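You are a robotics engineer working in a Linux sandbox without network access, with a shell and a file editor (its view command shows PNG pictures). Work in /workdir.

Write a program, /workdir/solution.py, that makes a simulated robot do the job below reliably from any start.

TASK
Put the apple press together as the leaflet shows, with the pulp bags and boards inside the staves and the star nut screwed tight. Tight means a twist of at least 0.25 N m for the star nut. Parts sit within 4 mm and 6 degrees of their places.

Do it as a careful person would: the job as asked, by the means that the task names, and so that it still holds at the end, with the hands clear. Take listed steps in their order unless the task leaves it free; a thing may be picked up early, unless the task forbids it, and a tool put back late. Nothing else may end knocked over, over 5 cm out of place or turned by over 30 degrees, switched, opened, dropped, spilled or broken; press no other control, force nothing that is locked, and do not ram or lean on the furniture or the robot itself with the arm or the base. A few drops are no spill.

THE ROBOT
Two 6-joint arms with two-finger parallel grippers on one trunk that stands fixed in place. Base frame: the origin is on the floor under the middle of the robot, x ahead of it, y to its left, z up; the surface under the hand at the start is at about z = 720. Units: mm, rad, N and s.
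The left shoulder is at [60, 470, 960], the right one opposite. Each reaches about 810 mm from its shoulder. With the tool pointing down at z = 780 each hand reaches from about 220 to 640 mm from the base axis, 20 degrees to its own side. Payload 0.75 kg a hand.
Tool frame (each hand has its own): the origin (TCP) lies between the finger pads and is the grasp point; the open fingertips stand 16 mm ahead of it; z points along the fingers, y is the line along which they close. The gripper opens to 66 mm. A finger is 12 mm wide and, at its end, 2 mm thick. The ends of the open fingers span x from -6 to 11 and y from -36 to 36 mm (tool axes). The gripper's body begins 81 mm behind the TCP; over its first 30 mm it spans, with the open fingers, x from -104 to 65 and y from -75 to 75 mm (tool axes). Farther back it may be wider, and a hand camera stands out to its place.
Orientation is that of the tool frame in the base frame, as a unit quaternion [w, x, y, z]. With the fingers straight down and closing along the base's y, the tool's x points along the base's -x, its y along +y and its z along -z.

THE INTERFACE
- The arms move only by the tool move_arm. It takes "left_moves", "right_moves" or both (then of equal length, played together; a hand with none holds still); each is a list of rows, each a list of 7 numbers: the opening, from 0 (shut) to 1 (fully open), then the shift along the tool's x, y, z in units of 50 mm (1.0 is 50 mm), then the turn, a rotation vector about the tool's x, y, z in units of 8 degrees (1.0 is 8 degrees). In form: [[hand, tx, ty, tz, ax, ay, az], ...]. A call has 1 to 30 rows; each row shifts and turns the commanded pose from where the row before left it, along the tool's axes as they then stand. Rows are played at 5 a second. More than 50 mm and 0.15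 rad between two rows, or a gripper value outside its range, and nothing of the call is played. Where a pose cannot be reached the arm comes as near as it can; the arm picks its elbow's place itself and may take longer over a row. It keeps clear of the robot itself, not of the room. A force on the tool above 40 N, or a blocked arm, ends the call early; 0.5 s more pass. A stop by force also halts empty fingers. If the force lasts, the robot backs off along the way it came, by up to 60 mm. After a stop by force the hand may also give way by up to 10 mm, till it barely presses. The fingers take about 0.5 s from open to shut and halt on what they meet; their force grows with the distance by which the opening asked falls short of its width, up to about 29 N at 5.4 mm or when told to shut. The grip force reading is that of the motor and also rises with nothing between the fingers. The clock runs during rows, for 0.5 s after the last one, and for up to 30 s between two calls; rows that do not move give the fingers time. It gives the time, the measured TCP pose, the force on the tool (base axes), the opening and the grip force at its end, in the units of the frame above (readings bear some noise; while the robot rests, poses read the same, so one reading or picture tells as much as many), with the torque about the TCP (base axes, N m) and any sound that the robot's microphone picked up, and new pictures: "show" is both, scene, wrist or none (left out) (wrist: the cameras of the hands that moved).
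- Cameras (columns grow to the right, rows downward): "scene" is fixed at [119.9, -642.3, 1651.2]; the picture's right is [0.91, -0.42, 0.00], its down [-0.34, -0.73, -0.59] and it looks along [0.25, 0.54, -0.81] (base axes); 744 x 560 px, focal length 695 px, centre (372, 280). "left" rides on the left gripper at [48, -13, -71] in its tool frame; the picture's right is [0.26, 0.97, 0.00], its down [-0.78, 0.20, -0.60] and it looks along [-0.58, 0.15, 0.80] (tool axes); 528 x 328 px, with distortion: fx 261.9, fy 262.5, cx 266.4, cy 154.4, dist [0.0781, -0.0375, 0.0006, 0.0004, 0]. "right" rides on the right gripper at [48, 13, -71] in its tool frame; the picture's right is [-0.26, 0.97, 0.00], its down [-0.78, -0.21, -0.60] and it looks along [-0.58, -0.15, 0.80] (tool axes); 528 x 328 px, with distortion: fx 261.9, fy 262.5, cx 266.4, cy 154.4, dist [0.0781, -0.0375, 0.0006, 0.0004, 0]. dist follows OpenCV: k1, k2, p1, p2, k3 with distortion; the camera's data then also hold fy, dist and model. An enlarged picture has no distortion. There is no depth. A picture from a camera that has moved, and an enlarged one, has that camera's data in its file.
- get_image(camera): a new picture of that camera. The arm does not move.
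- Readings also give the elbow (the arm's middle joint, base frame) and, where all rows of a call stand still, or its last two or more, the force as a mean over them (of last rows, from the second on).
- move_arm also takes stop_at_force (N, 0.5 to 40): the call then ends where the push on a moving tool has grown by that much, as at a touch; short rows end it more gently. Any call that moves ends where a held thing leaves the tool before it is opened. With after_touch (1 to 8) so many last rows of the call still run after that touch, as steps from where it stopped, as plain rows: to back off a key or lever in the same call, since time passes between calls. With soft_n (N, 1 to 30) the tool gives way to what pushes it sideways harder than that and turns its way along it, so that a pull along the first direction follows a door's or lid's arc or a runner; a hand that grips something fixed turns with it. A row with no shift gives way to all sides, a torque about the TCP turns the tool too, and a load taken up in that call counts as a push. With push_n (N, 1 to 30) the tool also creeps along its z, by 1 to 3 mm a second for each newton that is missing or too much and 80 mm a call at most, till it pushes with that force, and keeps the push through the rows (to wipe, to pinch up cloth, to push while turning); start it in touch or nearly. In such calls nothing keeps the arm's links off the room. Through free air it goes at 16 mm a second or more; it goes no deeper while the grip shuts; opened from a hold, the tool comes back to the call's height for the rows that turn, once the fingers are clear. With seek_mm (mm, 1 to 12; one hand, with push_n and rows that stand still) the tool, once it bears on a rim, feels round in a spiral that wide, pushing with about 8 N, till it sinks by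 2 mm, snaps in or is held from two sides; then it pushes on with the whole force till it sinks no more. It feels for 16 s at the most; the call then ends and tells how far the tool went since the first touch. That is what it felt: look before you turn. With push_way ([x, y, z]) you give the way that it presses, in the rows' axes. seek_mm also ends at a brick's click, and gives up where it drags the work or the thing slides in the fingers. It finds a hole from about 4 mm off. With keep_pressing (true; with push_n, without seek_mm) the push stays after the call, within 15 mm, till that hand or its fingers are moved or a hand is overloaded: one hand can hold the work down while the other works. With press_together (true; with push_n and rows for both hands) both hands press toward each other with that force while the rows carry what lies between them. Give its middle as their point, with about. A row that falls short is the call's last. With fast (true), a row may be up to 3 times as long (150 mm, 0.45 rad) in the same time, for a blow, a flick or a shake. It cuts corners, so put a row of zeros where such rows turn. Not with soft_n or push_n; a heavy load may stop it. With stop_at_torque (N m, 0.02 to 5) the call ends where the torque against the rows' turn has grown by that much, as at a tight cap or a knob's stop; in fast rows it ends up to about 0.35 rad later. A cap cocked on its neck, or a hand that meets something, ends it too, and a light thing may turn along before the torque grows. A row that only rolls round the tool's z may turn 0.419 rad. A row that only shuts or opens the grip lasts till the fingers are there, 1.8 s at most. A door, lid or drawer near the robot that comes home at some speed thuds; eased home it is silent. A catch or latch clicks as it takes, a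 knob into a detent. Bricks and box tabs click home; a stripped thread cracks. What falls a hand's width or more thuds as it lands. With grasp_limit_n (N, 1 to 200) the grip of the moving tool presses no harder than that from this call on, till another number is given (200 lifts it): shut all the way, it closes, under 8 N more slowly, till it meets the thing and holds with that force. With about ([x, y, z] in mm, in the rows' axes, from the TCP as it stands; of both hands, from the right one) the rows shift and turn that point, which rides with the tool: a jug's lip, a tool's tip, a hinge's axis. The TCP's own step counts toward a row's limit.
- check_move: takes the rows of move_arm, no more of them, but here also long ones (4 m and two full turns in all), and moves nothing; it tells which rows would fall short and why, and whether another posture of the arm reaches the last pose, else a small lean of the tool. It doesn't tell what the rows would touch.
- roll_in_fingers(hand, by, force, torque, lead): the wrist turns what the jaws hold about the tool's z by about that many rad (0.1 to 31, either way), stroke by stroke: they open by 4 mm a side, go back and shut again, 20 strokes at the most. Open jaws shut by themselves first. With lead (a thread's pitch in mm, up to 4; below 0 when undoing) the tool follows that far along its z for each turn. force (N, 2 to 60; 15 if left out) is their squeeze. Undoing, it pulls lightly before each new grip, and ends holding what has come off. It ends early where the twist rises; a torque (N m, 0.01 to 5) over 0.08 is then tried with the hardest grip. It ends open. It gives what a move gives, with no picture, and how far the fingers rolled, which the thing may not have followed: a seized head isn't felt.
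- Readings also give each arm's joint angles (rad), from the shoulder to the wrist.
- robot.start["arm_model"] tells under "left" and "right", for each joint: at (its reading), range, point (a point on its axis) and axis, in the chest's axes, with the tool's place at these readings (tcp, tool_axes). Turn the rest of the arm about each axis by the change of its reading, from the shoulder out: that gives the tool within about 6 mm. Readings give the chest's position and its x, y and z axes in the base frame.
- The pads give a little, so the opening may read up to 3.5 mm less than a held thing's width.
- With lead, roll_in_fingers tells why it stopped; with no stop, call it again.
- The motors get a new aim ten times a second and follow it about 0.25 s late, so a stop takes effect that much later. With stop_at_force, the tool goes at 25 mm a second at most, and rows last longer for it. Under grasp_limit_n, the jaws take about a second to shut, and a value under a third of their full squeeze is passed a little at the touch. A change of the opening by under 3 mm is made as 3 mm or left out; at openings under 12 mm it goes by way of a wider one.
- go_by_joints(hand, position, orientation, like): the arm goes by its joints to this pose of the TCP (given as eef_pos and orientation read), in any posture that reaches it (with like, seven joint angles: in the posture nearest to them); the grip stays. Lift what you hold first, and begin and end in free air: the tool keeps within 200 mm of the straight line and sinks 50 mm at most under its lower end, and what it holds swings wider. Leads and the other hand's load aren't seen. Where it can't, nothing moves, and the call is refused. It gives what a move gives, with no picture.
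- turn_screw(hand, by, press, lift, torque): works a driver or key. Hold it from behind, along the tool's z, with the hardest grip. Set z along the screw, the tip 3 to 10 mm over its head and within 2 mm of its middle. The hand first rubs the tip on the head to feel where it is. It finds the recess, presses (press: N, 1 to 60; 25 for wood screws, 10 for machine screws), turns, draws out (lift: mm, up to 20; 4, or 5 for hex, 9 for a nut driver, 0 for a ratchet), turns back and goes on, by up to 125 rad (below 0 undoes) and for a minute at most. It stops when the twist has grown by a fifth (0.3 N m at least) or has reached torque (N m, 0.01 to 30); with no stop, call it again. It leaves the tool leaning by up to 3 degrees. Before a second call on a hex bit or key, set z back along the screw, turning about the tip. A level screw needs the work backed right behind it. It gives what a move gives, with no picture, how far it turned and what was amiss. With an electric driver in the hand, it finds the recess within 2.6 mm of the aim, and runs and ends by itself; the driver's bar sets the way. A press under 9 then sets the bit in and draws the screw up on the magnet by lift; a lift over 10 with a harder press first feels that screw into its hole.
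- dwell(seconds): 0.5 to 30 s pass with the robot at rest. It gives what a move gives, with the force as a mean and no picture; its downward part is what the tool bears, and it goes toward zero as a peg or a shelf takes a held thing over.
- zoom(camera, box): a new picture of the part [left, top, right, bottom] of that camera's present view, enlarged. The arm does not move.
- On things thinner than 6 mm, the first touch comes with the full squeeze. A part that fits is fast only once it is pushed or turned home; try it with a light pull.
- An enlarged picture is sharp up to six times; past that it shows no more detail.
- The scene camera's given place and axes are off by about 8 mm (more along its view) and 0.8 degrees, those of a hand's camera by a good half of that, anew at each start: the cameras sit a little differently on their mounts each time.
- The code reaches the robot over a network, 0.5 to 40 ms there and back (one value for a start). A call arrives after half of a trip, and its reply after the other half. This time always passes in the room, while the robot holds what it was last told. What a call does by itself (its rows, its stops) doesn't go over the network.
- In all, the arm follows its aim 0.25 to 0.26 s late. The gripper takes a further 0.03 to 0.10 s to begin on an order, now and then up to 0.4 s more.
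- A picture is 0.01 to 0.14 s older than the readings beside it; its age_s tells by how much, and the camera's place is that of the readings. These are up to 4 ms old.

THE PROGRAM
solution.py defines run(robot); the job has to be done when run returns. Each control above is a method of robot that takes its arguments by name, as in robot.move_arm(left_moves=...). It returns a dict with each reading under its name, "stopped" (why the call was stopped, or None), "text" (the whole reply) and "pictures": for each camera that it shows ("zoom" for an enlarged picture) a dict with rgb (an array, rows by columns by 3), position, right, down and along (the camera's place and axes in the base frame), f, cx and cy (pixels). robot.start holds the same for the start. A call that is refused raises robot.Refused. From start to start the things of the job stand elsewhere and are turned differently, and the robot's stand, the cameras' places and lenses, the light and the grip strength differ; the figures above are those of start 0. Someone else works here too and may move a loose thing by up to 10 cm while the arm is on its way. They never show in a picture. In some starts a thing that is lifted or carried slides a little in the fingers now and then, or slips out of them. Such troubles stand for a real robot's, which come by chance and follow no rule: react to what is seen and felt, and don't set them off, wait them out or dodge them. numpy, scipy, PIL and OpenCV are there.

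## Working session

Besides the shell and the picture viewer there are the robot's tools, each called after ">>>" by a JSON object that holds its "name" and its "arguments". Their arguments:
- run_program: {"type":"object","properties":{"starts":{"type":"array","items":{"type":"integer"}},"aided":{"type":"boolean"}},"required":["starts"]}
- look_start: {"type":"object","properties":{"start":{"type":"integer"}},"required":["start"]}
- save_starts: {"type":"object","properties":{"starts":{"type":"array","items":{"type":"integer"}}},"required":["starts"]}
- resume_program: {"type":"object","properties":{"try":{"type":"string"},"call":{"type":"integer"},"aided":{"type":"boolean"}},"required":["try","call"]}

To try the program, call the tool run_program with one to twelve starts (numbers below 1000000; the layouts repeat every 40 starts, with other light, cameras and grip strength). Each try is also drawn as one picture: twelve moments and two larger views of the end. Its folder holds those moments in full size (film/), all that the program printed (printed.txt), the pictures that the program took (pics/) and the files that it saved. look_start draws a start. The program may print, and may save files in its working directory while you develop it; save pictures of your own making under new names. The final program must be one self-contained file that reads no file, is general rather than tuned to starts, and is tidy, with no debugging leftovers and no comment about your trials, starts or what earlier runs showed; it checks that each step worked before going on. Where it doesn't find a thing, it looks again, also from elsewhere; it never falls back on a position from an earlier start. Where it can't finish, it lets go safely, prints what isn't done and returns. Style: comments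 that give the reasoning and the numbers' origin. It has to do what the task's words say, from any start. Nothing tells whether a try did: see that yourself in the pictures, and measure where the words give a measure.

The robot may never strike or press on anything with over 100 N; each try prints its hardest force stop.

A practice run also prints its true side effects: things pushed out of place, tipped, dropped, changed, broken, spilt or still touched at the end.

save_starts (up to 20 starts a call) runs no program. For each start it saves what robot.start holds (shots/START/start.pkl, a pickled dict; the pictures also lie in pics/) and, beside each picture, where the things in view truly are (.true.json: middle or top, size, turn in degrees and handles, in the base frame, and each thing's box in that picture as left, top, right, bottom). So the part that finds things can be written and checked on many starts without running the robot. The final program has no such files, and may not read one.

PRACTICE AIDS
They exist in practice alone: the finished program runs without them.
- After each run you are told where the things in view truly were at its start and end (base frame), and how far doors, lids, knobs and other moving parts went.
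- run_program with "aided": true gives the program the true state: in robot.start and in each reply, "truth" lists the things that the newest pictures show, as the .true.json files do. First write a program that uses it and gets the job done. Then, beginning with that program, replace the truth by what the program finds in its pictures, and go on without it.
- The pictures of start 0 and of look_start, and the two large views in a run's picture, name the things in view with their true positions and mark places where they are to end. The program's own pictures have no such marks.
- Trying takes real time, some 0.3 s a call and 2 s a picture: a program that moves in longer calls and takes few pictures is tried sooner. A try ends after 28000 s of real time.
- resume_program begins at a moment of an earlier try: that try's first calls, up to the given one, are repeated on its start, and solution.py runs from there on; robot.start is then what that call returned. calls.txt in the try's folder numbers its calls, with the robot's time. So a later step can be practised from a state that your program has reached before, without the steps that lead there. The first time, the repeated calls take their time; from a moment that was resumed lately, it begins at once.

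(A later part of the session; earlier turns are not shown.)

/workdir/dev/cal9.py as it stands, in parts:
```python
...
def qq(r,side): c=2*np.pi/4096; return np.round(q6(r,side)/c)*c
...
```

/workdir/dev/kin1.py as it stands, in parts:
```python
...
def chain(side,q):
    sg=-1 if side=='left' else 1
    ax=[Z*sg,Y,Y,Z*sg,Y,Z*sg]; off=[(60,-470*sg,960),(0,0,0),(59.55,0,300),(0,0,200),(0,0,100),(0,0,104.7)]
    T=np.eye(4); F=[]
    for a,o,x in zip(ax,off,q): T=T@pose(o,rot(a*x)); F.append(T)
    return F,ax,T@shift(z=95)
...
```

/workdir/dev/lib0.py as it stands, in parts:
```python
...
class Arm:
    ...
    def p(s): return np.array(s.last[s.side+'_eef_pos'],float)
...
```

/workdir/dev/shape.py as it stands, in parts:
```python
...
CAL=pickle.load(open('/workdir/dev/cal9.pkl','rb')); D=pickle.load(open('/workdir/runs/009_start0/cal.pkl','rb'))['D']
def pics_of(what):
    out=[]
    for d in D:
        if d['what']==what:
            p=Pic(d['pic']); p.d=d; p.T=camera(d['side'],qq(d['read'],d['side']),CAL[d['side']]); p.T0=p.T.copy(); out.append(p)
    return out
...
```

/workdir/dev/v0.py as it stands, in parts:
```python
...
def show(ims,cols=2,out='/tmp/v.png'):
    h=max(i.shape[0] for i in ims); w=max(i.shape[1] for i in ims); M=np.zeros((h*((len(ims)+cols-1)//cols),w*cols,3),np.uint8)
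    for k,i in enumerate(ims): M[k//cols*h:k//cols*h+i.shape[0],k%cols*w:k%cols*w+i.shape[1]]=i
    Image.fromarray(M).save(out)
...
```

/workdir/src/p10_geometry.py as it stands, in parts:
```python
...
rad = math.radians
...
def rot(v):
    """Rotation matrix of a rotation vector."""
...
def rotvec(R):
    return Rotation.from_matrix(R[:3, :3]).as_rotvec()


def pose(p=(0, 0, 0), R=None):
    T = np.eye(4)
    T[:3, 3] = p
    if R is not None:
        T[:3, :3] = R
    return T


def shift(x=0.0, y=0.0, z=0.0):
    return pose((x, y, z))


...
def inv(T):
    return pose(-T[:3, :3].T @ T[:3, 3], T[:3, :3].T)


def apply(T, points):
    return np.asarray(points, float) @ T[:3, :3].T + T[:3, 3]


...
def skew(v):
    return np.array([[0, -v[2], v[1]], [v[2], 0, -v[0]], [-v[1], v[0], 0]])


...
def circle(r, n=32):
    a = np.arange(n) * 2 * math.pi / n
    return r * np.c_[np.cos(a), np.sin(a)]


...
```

View /tmp/v.png

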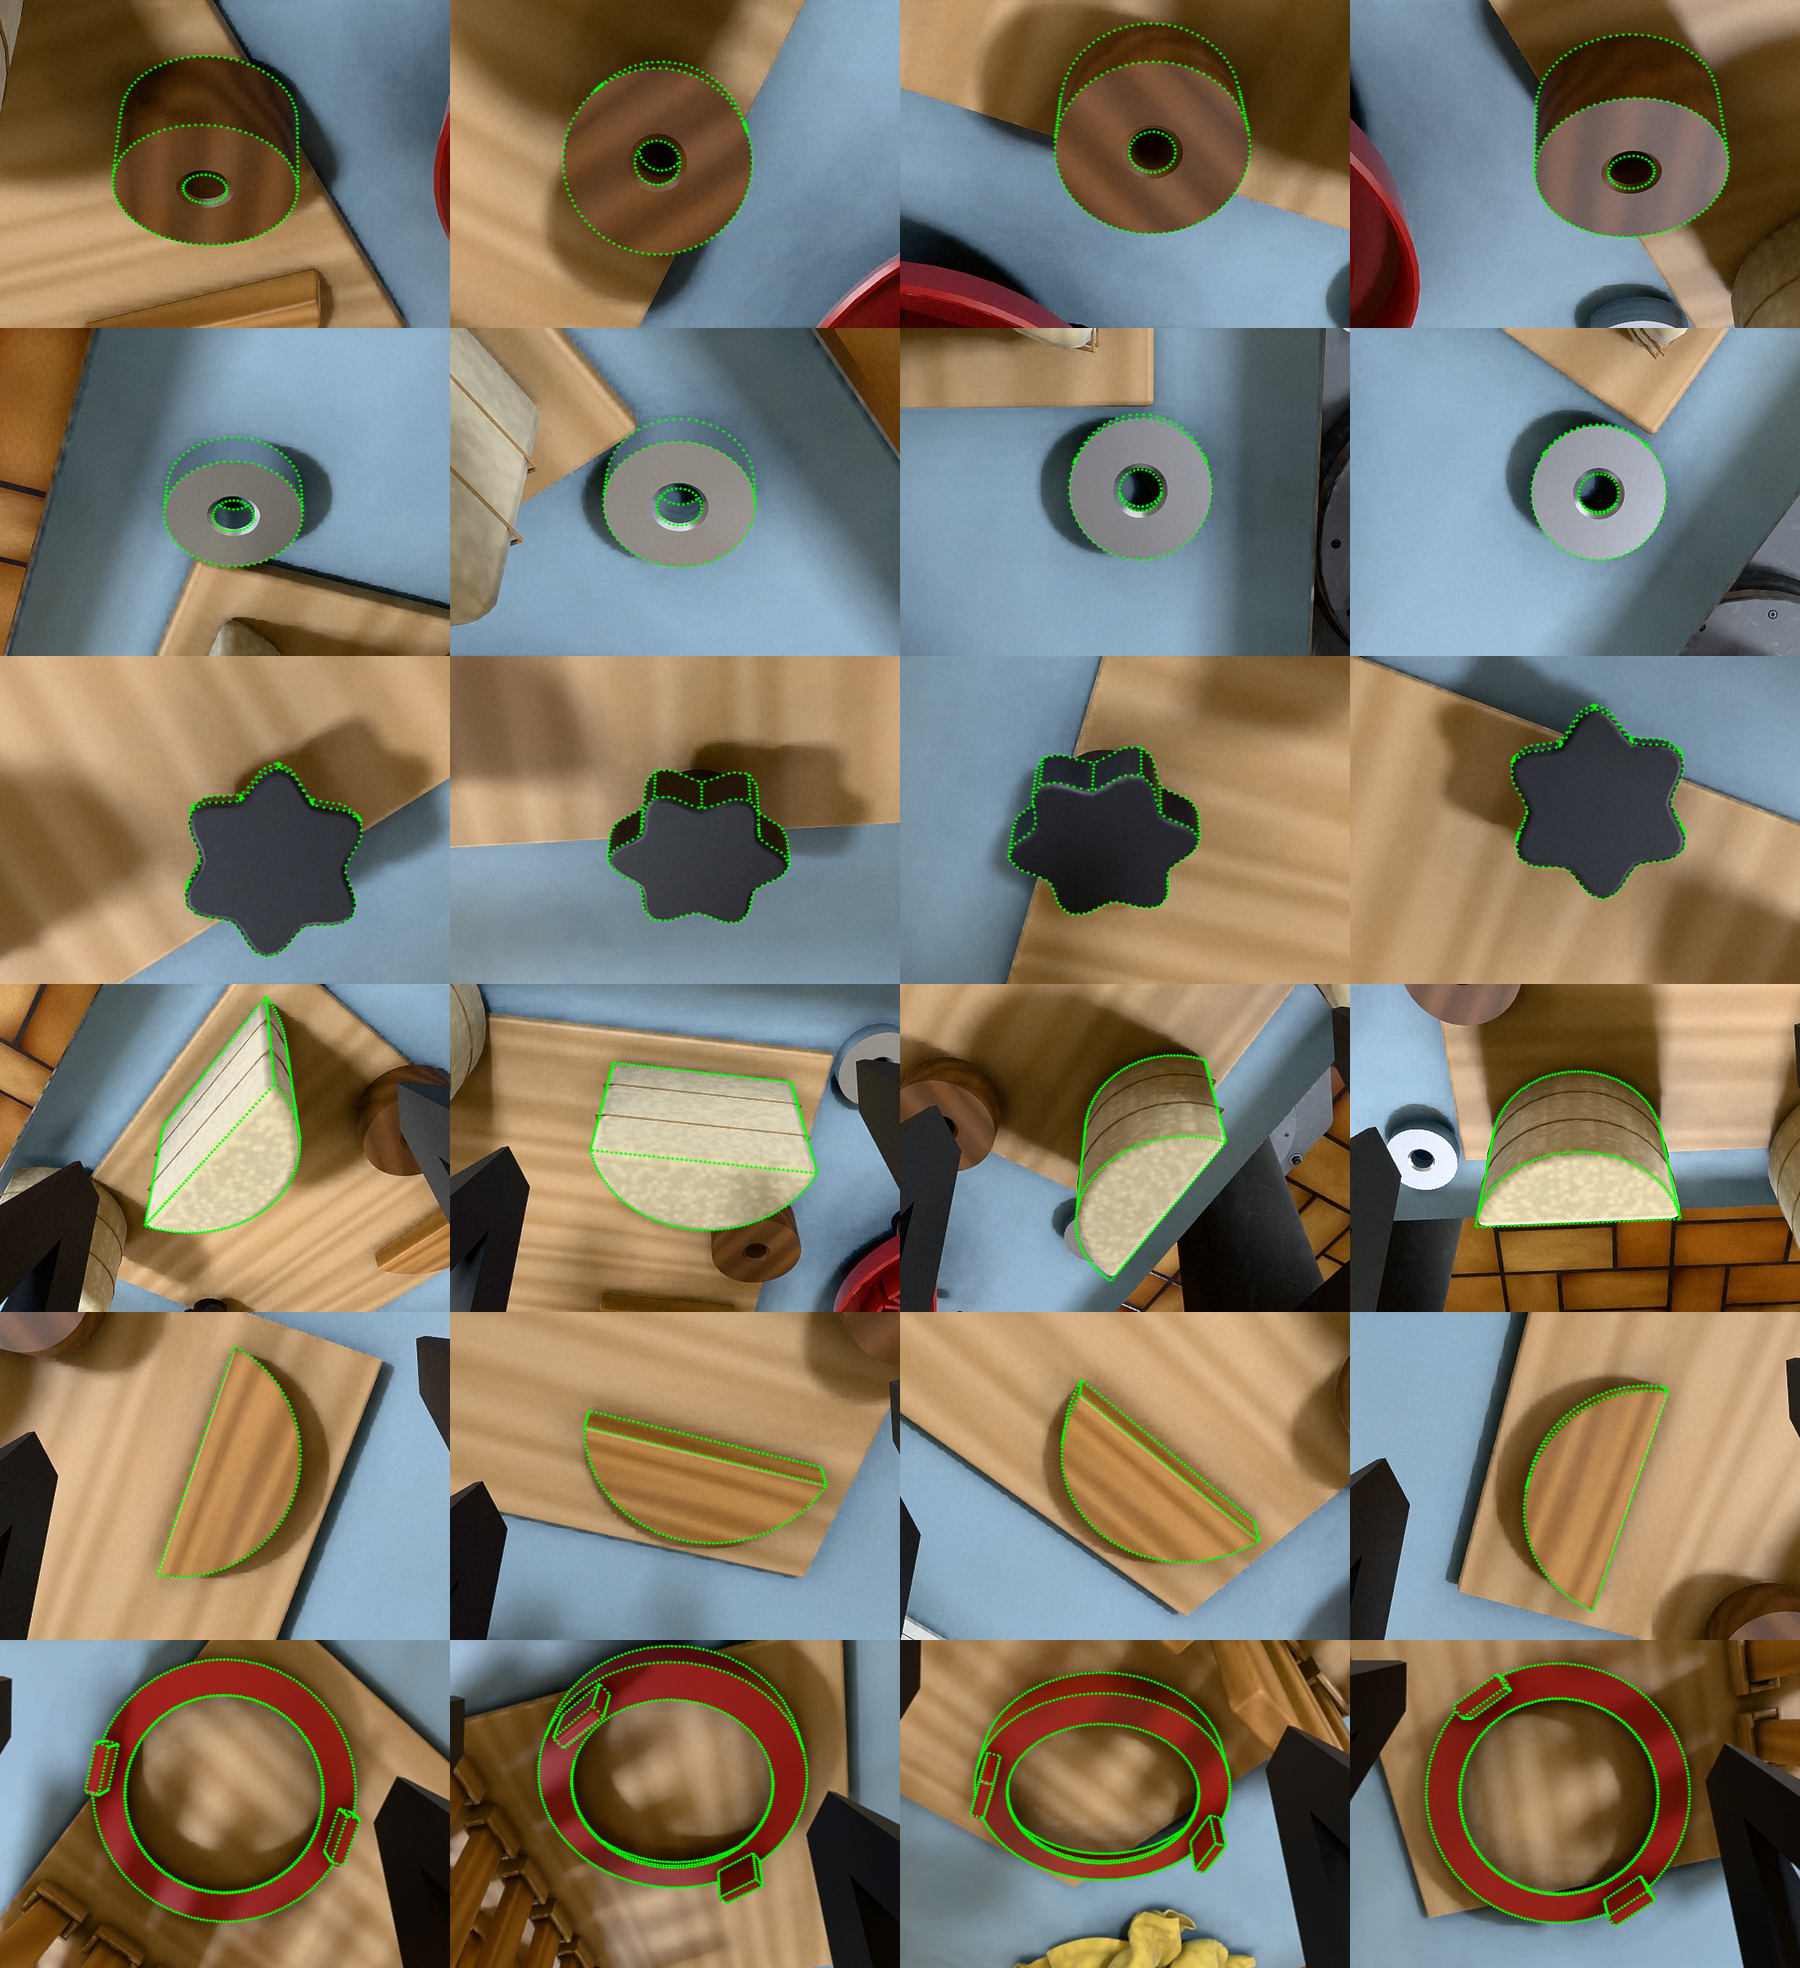

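```bash
cd /workdir
cat > /tmp/a.py <<'EOF'
exec(open('/workdir/dev/shape.py').read().rsplit("\nif __name__",1)[0])
H=pics_of('hand')
def rect(p,plane,off,ur,vr,s):
    T=chain('right',qq(p.d['read'],'right')+CAL['right'][:6])[2]
    u,v=np.meshgrid(np.arange(*ur,1/s),np.arange(*vr,1/s)); P=np.stack([u,u*0+off,v] if plane=='xz' else [u*0+off,u,v],-1)
    uv=p.px(apply(inv(p.T)@T,P)).astype(np.float32); im=cv2.remap((255*(p.rgb/255.)**0.55).astype(np.uint8),uv[...,0],uv[...,1],cv2.INTER_CUBIC)
    st=10 if s>3 else 20
    for a in range(ur[0],ur[1],st):
        for b in range(vr[0],vr[1],st): cv2.circle(im,(int((a-ur[0])*s),int((b-vr[0])*s)),2 if a and b else 3,(255,0,0) if a and b else (0,255,0),-1)
    return im
show([rect(H[5],'xz',35,(-60,80),(-110,30),4),rect(H[1],'yz',10,(-70,70),(-110,30),4),rect(H[9],'yz',0,(-70,70),(-110,30),4),rect(H[4],'xz',15,(-160,120),(-240,40),2),rect(H[8],'yz',0,(-140,140),(-240,40),2),rect(H[13],'xz',0,(-80,60),(-110,30),4)],3)
EOF
python3 /tmp/a.py
```

```text
(no output)
```

View /tmp/v.png

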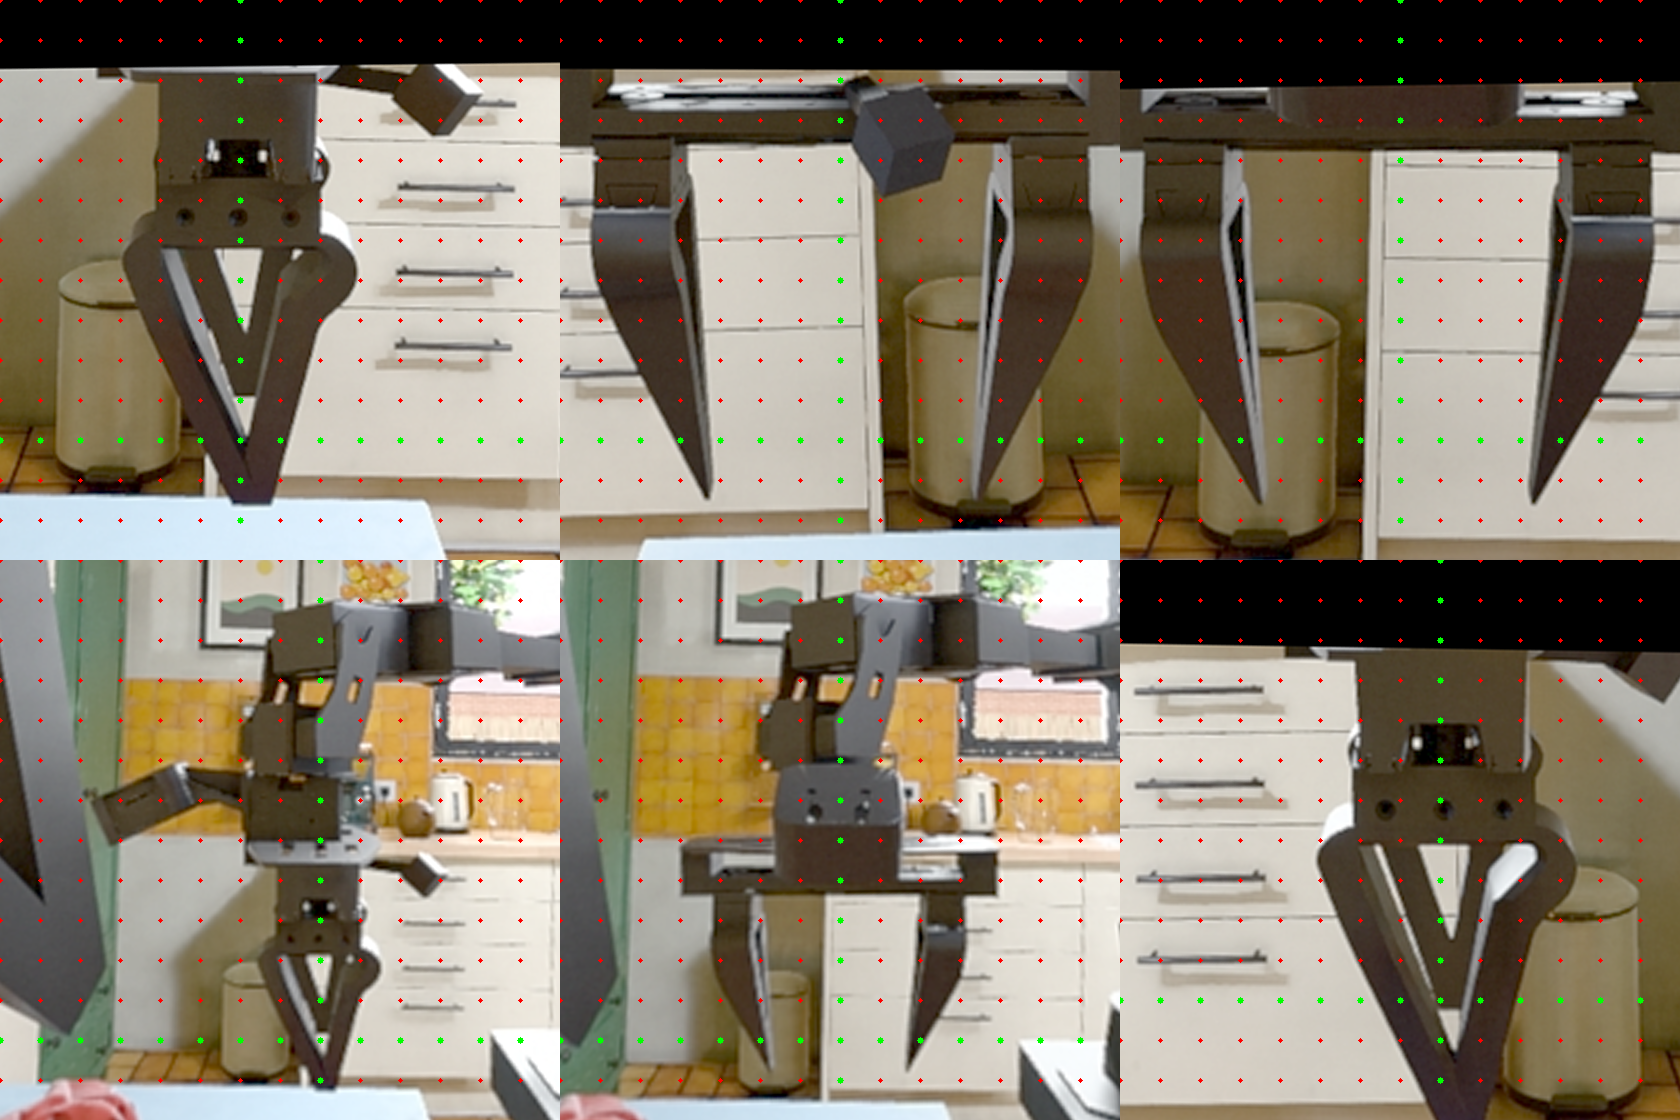

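```bash
cd /workdir
cat > src/p20_kinematics.py <<'EOF'


# -------------------------------------------------------------- kinematics
# Link lengths and ranges are those of robot.start["arm_model"], turned back to zero angles.
# Joints: waist, shoulder, elbow, forearm roll, wrist pitch, tool roll.  The left arm's three
# roll axes point the other way; `sign` is -1 for it and +1 for the right arm.

LINKS = np.array([[0, 0, 0], [0, 0, 0], [59.55, 0, 300], [0, 0, 200], [0, 0, 100], [0, 0, 104.7]])
TCP_BEYOND_ROLL = 95.0
WRIST_TO_TCP = 199.7
Q_LOW = np.array([-1.9, -1.2, 0.42, -2.6, 0.22, -2.93])     # inside the ranges, and off the stretched
Q_HIGH = np.array([1.9, 1.17, 2.9, 2.6, 2.1, 2.93])         # elbow and the straight wrist
# (link, kg, centre of mass): typical of this class of arm; only the proportions matter.
MASSES = [(1, 0.79, (21, 0, 226)), (2, 0.32, (0, 0, 106)), (3, 0.41, (0, 0, 51)),
          (4, 0.12, (-10, 0, 47)), (5, 0.84, (-17, 0, 5))]


def shoulder(sign):
    return np.array([60.0, -470.0 * sign, 960.0])


def link_frames(sign, q):
    """Poses of the six links and, last, of the tool, for angles of shape (..., 6)."""
    q = np.asarray(q, float)
    T = pose(shoulder(sign))
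    frames = []
    for j in range(6):
        a, b, angle = (0, 1, sign * q[..., j]) if j in (0, 3, 5) else (2, 0, q[..., j])
        step = np.tile(pose(LINKS[j]), q.shape[:-1] + (1, 1))
        step[..., a, a] = step[..., b, b] = np.cos(angle)
        step[..., b, a] = np.sin(angle)
        step[..., a, b] = -np.sin(angle)
        T = T @ step
        frames.append(T)
    return frames + [T @ shift(z=TCP_BEYOND_ROLL)]


def forward(sign, q):
    return link_frames(sign, q)[-1]


def joint_twists(sign, q):
    """6 x 6: the tool's twist about the base origin (shift, turn) for a unit turn of each joint."""
    frames = link_frames(sign, q)
    axes = [sign * F[:3, 2] if j in (0, 3, 5) else F[:3, 1] for j, F in enumerate(frames[:6])]
    return np.array([np.r_[skew(F[:3, 3]) @ a, a] for F, a in zip(frames, axes)]).T


def weight_torques(sign, q):
    """Torque (N m) of the arm's own weight about each joint."""
    frames, twists = link_frames(sign, q), joint_twists(sign, q)
    torques = np.zeros(6)
    for link, kg, centre in MASSES:
        x, y, _ = apply(frames[link], centre)
        torques[:link + 1] -= 9.81e-3 * kg * (twists[2] + y * twists[3] - x * twists[4])[:link + 1]
    return torques


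def inverse(sign, T):
    """Joint angles (elbow up, wrist bent down) for tool poses of shape (..., 4, 4)."""
    w = T[..., :3, 3] - WRIST_TO_TCP * T[..., :3, 2] - shoulder(sign)
    upper, crank = math.hypot(59.55, 300), math.atan2(59.55, 300)
    bend = np.arccos(np.clip(((w ** 2).sum(-1) - upper ** 2 - 300 ** 2) / (600 * upper), -1, 1))
    q = np.zeros(w.shape[:-1] + (6,))
    q[..., 0] = sign * np.arctan2(w[..., 1], w[..., 0])
    q[..., 1] = (np.arctan2(np.hypot(w[..., 0], w[..., 1]), w[..., 2]) - crank
                 - np.arctan2(300 * np.sin(bend), upper + 300 * np.cos(bend)))
    q[..., 2] = bend + crank
    M = np.swapaxes(link_frames(sign, q)[2][..., :3, :3], -1, -2) @ T[..., :3, :3]
    q[..., 3] = sign * np.arctan2(M[..., 1, 2], M[..., 0, 2])
    q[..., 4] = np.arccos(np.clip(M[..., 2, 2], -1, 1))
    q[..., 5] = sign * np.arctan2(M[..., 2, 1], -M[..., 2, 0])
    return q
EOF
cat src/p10_geometry.py src/p20_kinematics.py > solution.py; cat >> solution.py <<'EOF'
import pickle,time
def run(robot):
    print('T0',time.time())
    rng=np.random.default_rng(1); LOG=[]
    for side,sg in (('left',-1),('right',1)):
        aim=pose([380,-sg*400,1040],np.diag([-1.,1,-1]))
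        r=robot.go_by_joints(hand=side,position=list(aim[:3,3]),orientation=[0,0,1,0])
        def play(qs,tag):
            nonlocal aim
            rows=[]
            for q in qs:
                T=forward(sg,q); E=inv(aim)@T; rows.append([1.0,*(E[:3,3]/50),*(rotvec(E)/rad(8))]); aim=T
            for k in range(0,len(rows),30): r=robot.move_arm(**{side+'_moves':[[float(x) for x in w] for w in rows[k:k+30]]})
            LOG.append((side,tag,np.array(qs[-1]),np.delete(r[side+'_joint angles'],2),r[side+'_wrist_force'],r['t']))
            if r['stopped'] or 'short' in r['text']: print(r['text'])
        for k in range(7):
            while True:
                d=rng.uniform(280,680); a=sg*rng.uniform(-0.1,0.7)
                T=pose(shoulder(sg)+[d*np.cos(a),d*np.sin(a),rng.uniform(-20,40)],rot(Z*(a+rng.uniform(-1,1)))@rot(Y*-rng.uniform(0,0.7))@rot(Z*rng.uniform(-2,2))@np.diag([-1.,1,-1])); q=inverse(sg,T)
                if np.all(q>Q_LOW+.1) and np.all(q<Q_HIGH-.1) and T[0,3]<600: break
            q0=inverse(sg,aim); n=int(np.abs(q-q0).sum()/0.08)+1
            play([q0+(q-q0)*(i+1)/n for i in range(n)],'far')
            s=np.array([1,1,-1,1,1,1])
            for dr in (1,-1):
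                play([q+dr*s*0.01*i for i in range(1,7)],('slow',dr*s)); q=q+dr*s*0.06
                play([q+dr*s*0.004],('step',dr*s)); q=q+dr*s*0.004
                if k<2: play([q]*10,('wait',dr*s))
        q0=inverse(sg,aim); q=inverse(sg,pose([330,-sg*470,1040],np.diag([-1.,1,-1]))); n=int(np.abs(q-q0).sum()/0.08)+1
        play([q0+(q-q0)*(i+1)/n for i in range(n)],'far')
    pickle.dump(LOG,open('log.pkl','wb')); print('T1',time.time())
EOF
```

```text
(no output)
```

>>> {"name": "run_program", "arguments": {"starts": [3,4], "aided": true}}

```text
start 3: the program ran to its end; ended at 237 s after 96 calls; force stops 0; side effects: none; picture: runs/011_start3/film.png
truly, at the start (base frame, mm): apple press pan middle [463.0, 28.0, 810.0], turned -94.0 degrees; oak stave middle [323.0, 394.0, 789.0], turned -87.0 degrees; oak stave middle [326.0, 350.0, 789.0], turned -87.0 degrees; oak stave middle [328.0, 306.0, 789.0], turned -87.0 degrees; oak stave middle [330.0, 262.0, 789.0], turned -87.0 degrees; oak stave middle [333.0, 218.0, 789.0], turned -87.0 degrees; oak stave middle [335.0, 174.0, 789.0], turned -87.0 degrees; oak stave middle [385.0, 397.0, 789.0], turned -87.0 degrees; oak stave middle [387.0, 353.0, 789.0], turned -87.0 degrees; oak stave middle [390.0, 309.0, 789.0], turned -87.0 degrees; oak stave middle [392.0, 265.0, 789.0], turned -87.0 degrees; oak stave middle [394.0, 221.0, 789.0], turned -87.0 degrees; oak stave middle [397.0, 177.0, 789.0], turned -87.0 degrees; basket hoop middle [526.0, 306.0, 751.0], turned -163.0 degrees; pulp bag middle [326.0, -146.0, 771.0], turned 52.0 degrees; half-round pressing board middle [443.0, -269.0, 737.0], turned -162.0 degrees
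truly, at the end (base frame, mm): apple press pan middle [463.0, 28.0, 810.0], turned -94.0 degrees; oak stave middle [323.0, 394.0, 789.0], turned -87.0 degrees; oak stave middle [326.0, 350.0, 789.0], turned -87.0 degrees; oak stave middle [328.0, 306.0, 789.0], turned -87.0 degrees; oak stave middle [330.0, 262.0, 789.0], turned -87.0 degrees; oak stave middle [333.0, 218.0, 789.0], turned -87.0 degrees; oak stave middle [335.0, 174.0, 789.0], turned -87.0 degrees; oak stave middle [385.0, 397.0, 789.0], turned -87.0 degrees; oak stave middle [387.0, 353.0, 789.0], turned -87.0 degrees; oak stave middle [390.0, 309.0, 789.0], turned -87.0 degrees; oak stave middle [392.0, 265.0, 789.0], turned -87.0 degrees; oak stave middle [394.0, 221.0, 789.0], turned -87.0 degrees; oak stave middle [397.0, 177.0, 789.0], turned -87.0 degrees; basket hoop middle [526.0, 306.0, 751.0], turned -163.0 degrees; pulp bag middle [326.0, -146.0, 771.0], turned 52.0 degrees; half-round pressing board middle [443.0, -269.0, 737.0], turned -162.0 degrees
T0 1798636903.5244234
T1 1798637080.473562

start 4: the program ran to its end; ended at 236 s after 96 calls; force stops 0; side effects: none; picture: runs/011_start4/film.png
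truly, at the start (base frame, mm): apple press pan middle [432.0, -140.0, 810.0], turned -80.0 degrees; oak stave middle [323.0, 248.0, 789.0], turned -93.0 degrees; oak stave middle [321.0, 204.0, 789.0], turned -93.0 degrees; oak stave middle [319.0, 160.0, 789.0], turned -93.0 degrees; oak stave middle [316.0, 116.0, 789.0], turned -93.0 degrees; oak stave middle [314.0, 72.0, 789.0], turned -93.0 degrees; oak stave middle [311.0, 28.0, 789.0], turned -93.0 degrees; oak stave middle [385.0, 245.0, 789.0], turned -93.0 degrees; oak stave middle [383.0, 201.0, 789.0], turned -93.0 degrees; oak stave middle [380.0, 157.0, 789.0], turned -93.0 degrees; oak stave middle [378.0, 113.0, 789.0], turned -93.0 degrees; oak stave middle [376.0, 69.0, 789.0], turned -93.0 degrees; oak stave middle [373.0, 25.0, 789.0], turned -93.0 degrees; basket hoop middle [498.0, 156.0, 751.0], turned 98.0 degrees; pulp bag middle [328.0, -345.0, 771.0], turned -90.0 degrees; half-round pressing board middle [500.0, -326.0, 737.0], turned -69.0 degrees
truly, at the end (base frame, mm): apple press pan middle [432.0, -140.0, 810.0], turned -80.0 degrees; oak stave middle [323.0, 248.0, 789.0], turned -93.0 degrees; oak stave middle [321.0, 204.0, 789.0], turned -93.0 degrees; oak stave middle [319.0, 160.0, 789.0], turned -93.0 degrees; oak stave middle [316.0, 116.0, 789.0], turned -93.0 degrees; oak stave middle [314.0, 72.0, 789.0], turned -93.0 degrees; oak stave middle [311.0, 28.0, 789.0], turned -93.0 degrees; oak stave middle [385.0, 245.0, 789.0], turned -93.0 degrees; oak stave middle [383.0, 201.0, 789.0], turned -93.0 degrees; oak stave middle [380.0, 157.0, 789.0], turned -93.0 degrees; oak stave middle [378.0, 113.0, 789.0], turned -93.0 degrees; oak stave middle [376.0, 69.0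, 789.0], turned -93.0 degrees; oak stave middle [373.0, 25.0, 789.0], turned -93.0 degrees; basket hoop middle [498.0, 156.0, 751.0], turned 98.0 degrees; pulp bag middle [328.0, -345.0, 771.0], turned -90.0 degrees; half-round pressing board middle [500.0, -326.0, 737.0], turned -69.0 degrees
T0 1798636904.8657372
T1 1798637078.1503246
```

```bash
cd /workdir && cat > /tmp/a.py <<'EOF'
exec(open('/workdir/src/p10_geometry.py').read()+open('/workdir/src/p20_kinematics.py').read())
import pickle,glob
np.set_printoptions(precision=1,suppress=True,linewidth=200)
for run in sorted(glob.glob('runs/011_*')):
  print(open(run+'/printed.txt').read()[:300]); L=pickle.load(open(run+'/log.pkl','rb'))
  for side,sg in (('left',-1),('right',1)):
    for kind in ('slow','step'):
      S=[l for l in L if l[0]==side and l[1][0]==kind]
      lag=np.array([l[2]-l[3] for l in S])*1000; g=np.array([weight_torques(sg,l[3]) for l in S]); d=np.array([l[1][1] for l in S]); out=[]
      for j in range(6):
        A=np.c_[d[:,j],g[:,j],d[:,j]*g[:,j],0*g[:,j]+1] if j==1 else np.c_[d[:,j],g[:,j]]
        c=np.linalg.lstsq(A,lag[:,j],rcond=None)[0]; out.append(f'{c} {np.std(lag[:,j]-A@c):.1f}')
      print(side,kind,' | '.join(out))
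  for l in L[:12]: print(l[1][0],(l[2]-l[3])*1000,weight_torques(-1,l[3]),l[4])
EOF
python3 /tmp/a.py
```

```text
T0 1798636903.5244234
T1 1798637080.473562

left slow [1.2 0. ] 2.3 | [ 1.7 -2.8  1.6  2. ] 2.8 | [ 8.5 -1.7] 4.5 | [ 3.7 -8.6] 1.9 | [  4.4 -10.5] 3.4 | [  1.2 -55.6] 3.6
left step [1.8 0. ] 2.1 | [-1.  -2.6  1.9  1.6] 2.9 | [ 7.4 -2. ] 4.0 | [ 2.1 -5.7] 2.4 | [4.1 0.2] 2.7 | [  0.9 -22.4] 3.7
right slow [0.7 0. ] 3.0 | [ 5.1 -2.5  1.1  0.5] 3.4 | [ 7.3 -1.8] 3.6 | [ 4.8 -8.6] 2.6 | [  2.7 -12.4] 3.7 | [ 0.9 54.6] 4.3
right step [1.1 0. ] 3.2 | [ 1.7 -2.7  1.5  1.7] 2.6 | [ 6.5 -1.8] 3.5 | [  4.2 -14.5] 2.5 | [ 1.8 -6.7] 2.4 | [ 0.2 16.1] 5.1
f [  3.1  -1.2 -21.2  -5.3  -1.3   4.7] [ 0.   7.8  4.2  0.2  0.2 -0. ] [-5.2, 4.9, -0.3]
slow [  0.1  -5.2 -13.2   5.7  -1.3   4.7] [ 0.   8.1  4.2  0.2  0.1 -0. ] [-4.5, 5.2, -1.0]
step [  2.1  -5.2 -12.2   2.7  -0.3   0.7] [ 0.   8.2  4.2  0.2  0.1 -0. ] [-4.8, 5.4, -2.3]
wait [  2.1  -7.2 -10.2   0.7  -2.3   0.7] [ 0.   8.2  4.2  0.2  0.1 -0. ] [-4.1, 5.1, -1.6]
slow [ -1.9 -33.2   5.8  -3.3 -11.3  -2.3] [ 0.   8.   4.2  0.2  0.2 -0. ] [6.4, -5.5, 0.2]
step [ -3.9 -30.2  -0.2  -0.3  -5.3  -1.3] [ 0.   8.   4.2  0.2  0.2 -0. ] [6.5, -6.7, 0.2]
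wait [ -3.9 -30.2  -2.2  -0.3  -3.3  -1.3] [ 0.   8.   4.2  0.2  0.2 -0. ] [5.3, -6.5, -0.6]
f [ -5.7 -26.8   0.6   4.9  -1.6  -6.4] [ 0.   6.5  4.1 -0.1  0.2 -0. ] [5.5, -3.8, -0.3]
slow [ 0.3 -7.8 -9.4  4.9 -1.6  4.6] [ 0.   6.8  4.1 -0.1  0.2  0. ] [-4.2, 3.7, -1.6]
step [-1.7 -8.8 -7.4  3.9  1.4 -3.4] [ 0.   6.8  4.1 -0.1  0.2  0. ] [-5.2, 3.5, -2.3]
wait [-1.7 -8.8 -6.4  3.9 -0.6 -3.4] [ 0.   6.8  4.1 -0.1  0.2  0. ] [-4.7, 3.7, -0.4]
slow [ -5.7 -28.8   1.6  -2.1  -4.6  -4.4] [ 0.   6.6  4.1 -0.1  0.2 -0. ] [6.1, -3.6, 0.7]
T0 1798636904.8657372
T1 1798637078.1503246

left slow [2.9 0. ] 1.4 | [ 5.3 -2.6  1.1  0.3] 1.8 | [ 8.2 -1.7] 2.1 | [  2.9 -10.4] 2.1 | [ 3.6 -9.1] 2.1 | [  3.4 -56.5] 2.9
left step [2.4 0. ] 1.6 | [ 4.8 -2.5  1.2  0.4] 1.7 | [ 8.7 -1.7] 1.4 | [ 3.8 -2.7] 3.2 | [ 4.1 -9.6] 2.3 | [  2. -53.] 2.5
right slow [2. 0.] 1.6 | [ 3.9 -1.8  1.2 -3.5] 2.5 | [ 7.5 -2. ] 2.7 | [  4.5 -11.1] 3.2 | [ 4.5 -6.4] 2.5 | [  1.8 -29.4] 4.5
right step [3.1 0. ] 1.3 | [ 2.9 -2.2  1.4 -1.5] 1.9 | [ 7.  -2.1] 2.0 | [ 3.5 -6.9] 2.3 | [ 3.9 -6.2] 2.9 | [ 0.4 43.2] 3.5
f [  3.1  -6.2 -13.2  -9.3  -6.3   4.7] [ 0.   7.9  4.2  0.2  0.2 -0. ] [-5.0, 5.2, -0.7]
slow [  2.1  -7.2 -12.2   3.7  -1.3   1.7] [ 0.   8.1  4.2  0.2  0.1 -0. ] [-5.5, 4.9, -1.6]
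step [ -0.9  -7.2 -12.2   7.7   1.7  -1.3] [ 0.   8.2  4.2  0.2  0.1 -0. ] [-4.7, 4.2, -1.5]
wait [ -0.9  -7.2 -10.2   7.7   1.7  -1.3] [ 0.   8.2  4.2  0.2  0.1 -0. ] [-2.7, 3.8, -1.2]
slow [ -1.9 -37.2   3.8  -8.3  -6.3   1.7] [ 0.   8.   4.2  0.2  0.2 -0. ] [5.8, -5.8, -1.1]
step [ -3.9 -34.2   0.8  -4.3  -3.3  -1.3] [ 0.   8.   4.2  0.2  0.2 -0. ] [5.5, -5.1, 0.4]
wait [ -3.9 -34.2  -0.2  -4.3  -3.3  -1.3] [ 0.   8.   4.2  0.2  0.2 -0. ] [5.5, -4.0, -0.7]
f [ -5.7 -28.8   2.6   6.9  -5.6 -10.4] [ 0.   6.5  4.1 -0.1  0.2 -0. ] [6.2, -4.3, 0.0]
slow [  3.3  -1.8 -19.4   3.9   5.4   0.6] [ 0.   6.7  4.1 -0.1  0.2  0. ] [-5.5, 3.7, -1.1]
step [  0.3  -3.8 -14.4   3.9  -0.6   3.6] [ 0.   6.8  4.1 -0.1  0.1  0. ] [-4.6, 5.0, -2.3]
wait [  0.3  -3.8 -13.4   3.9  -0.6   3.6] [ 0.   6.8  4.1 -0.1  0.1  0. ] [-4.0, 3.7, -1.8]
slow [ -3.7 -28.8  -0.4  -2.1  -3.6  -4.4] [ 0.   6.6  4.1 -0.1  0.2 -0. ] [5.8, -3.9, -0.8]
```

```bash
cd /workdir; ls; wc -l src/* dev/*.py; ls runs
```

```text
dev
pics
runs
shots
solution.py
src
start0
  154 src/p10_geometry.py
   73 src/p20_kinematics.py
   24 dev/cal9.py
   42 dev/kin1.py
   96 dev/lib0.py
   14 dev/mont.py
   13 dev/pan1.py
   15 dev/pan2.py
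   27 dev/servo.py
   60 dev/shape.py
  109 dev/v0.py
  627 total
002_start0
003_start1
004_start1
005_start1
006_start7
007_start2
008_start15
008_start2
009_start0
010_start0
011_start3
011_start4
```

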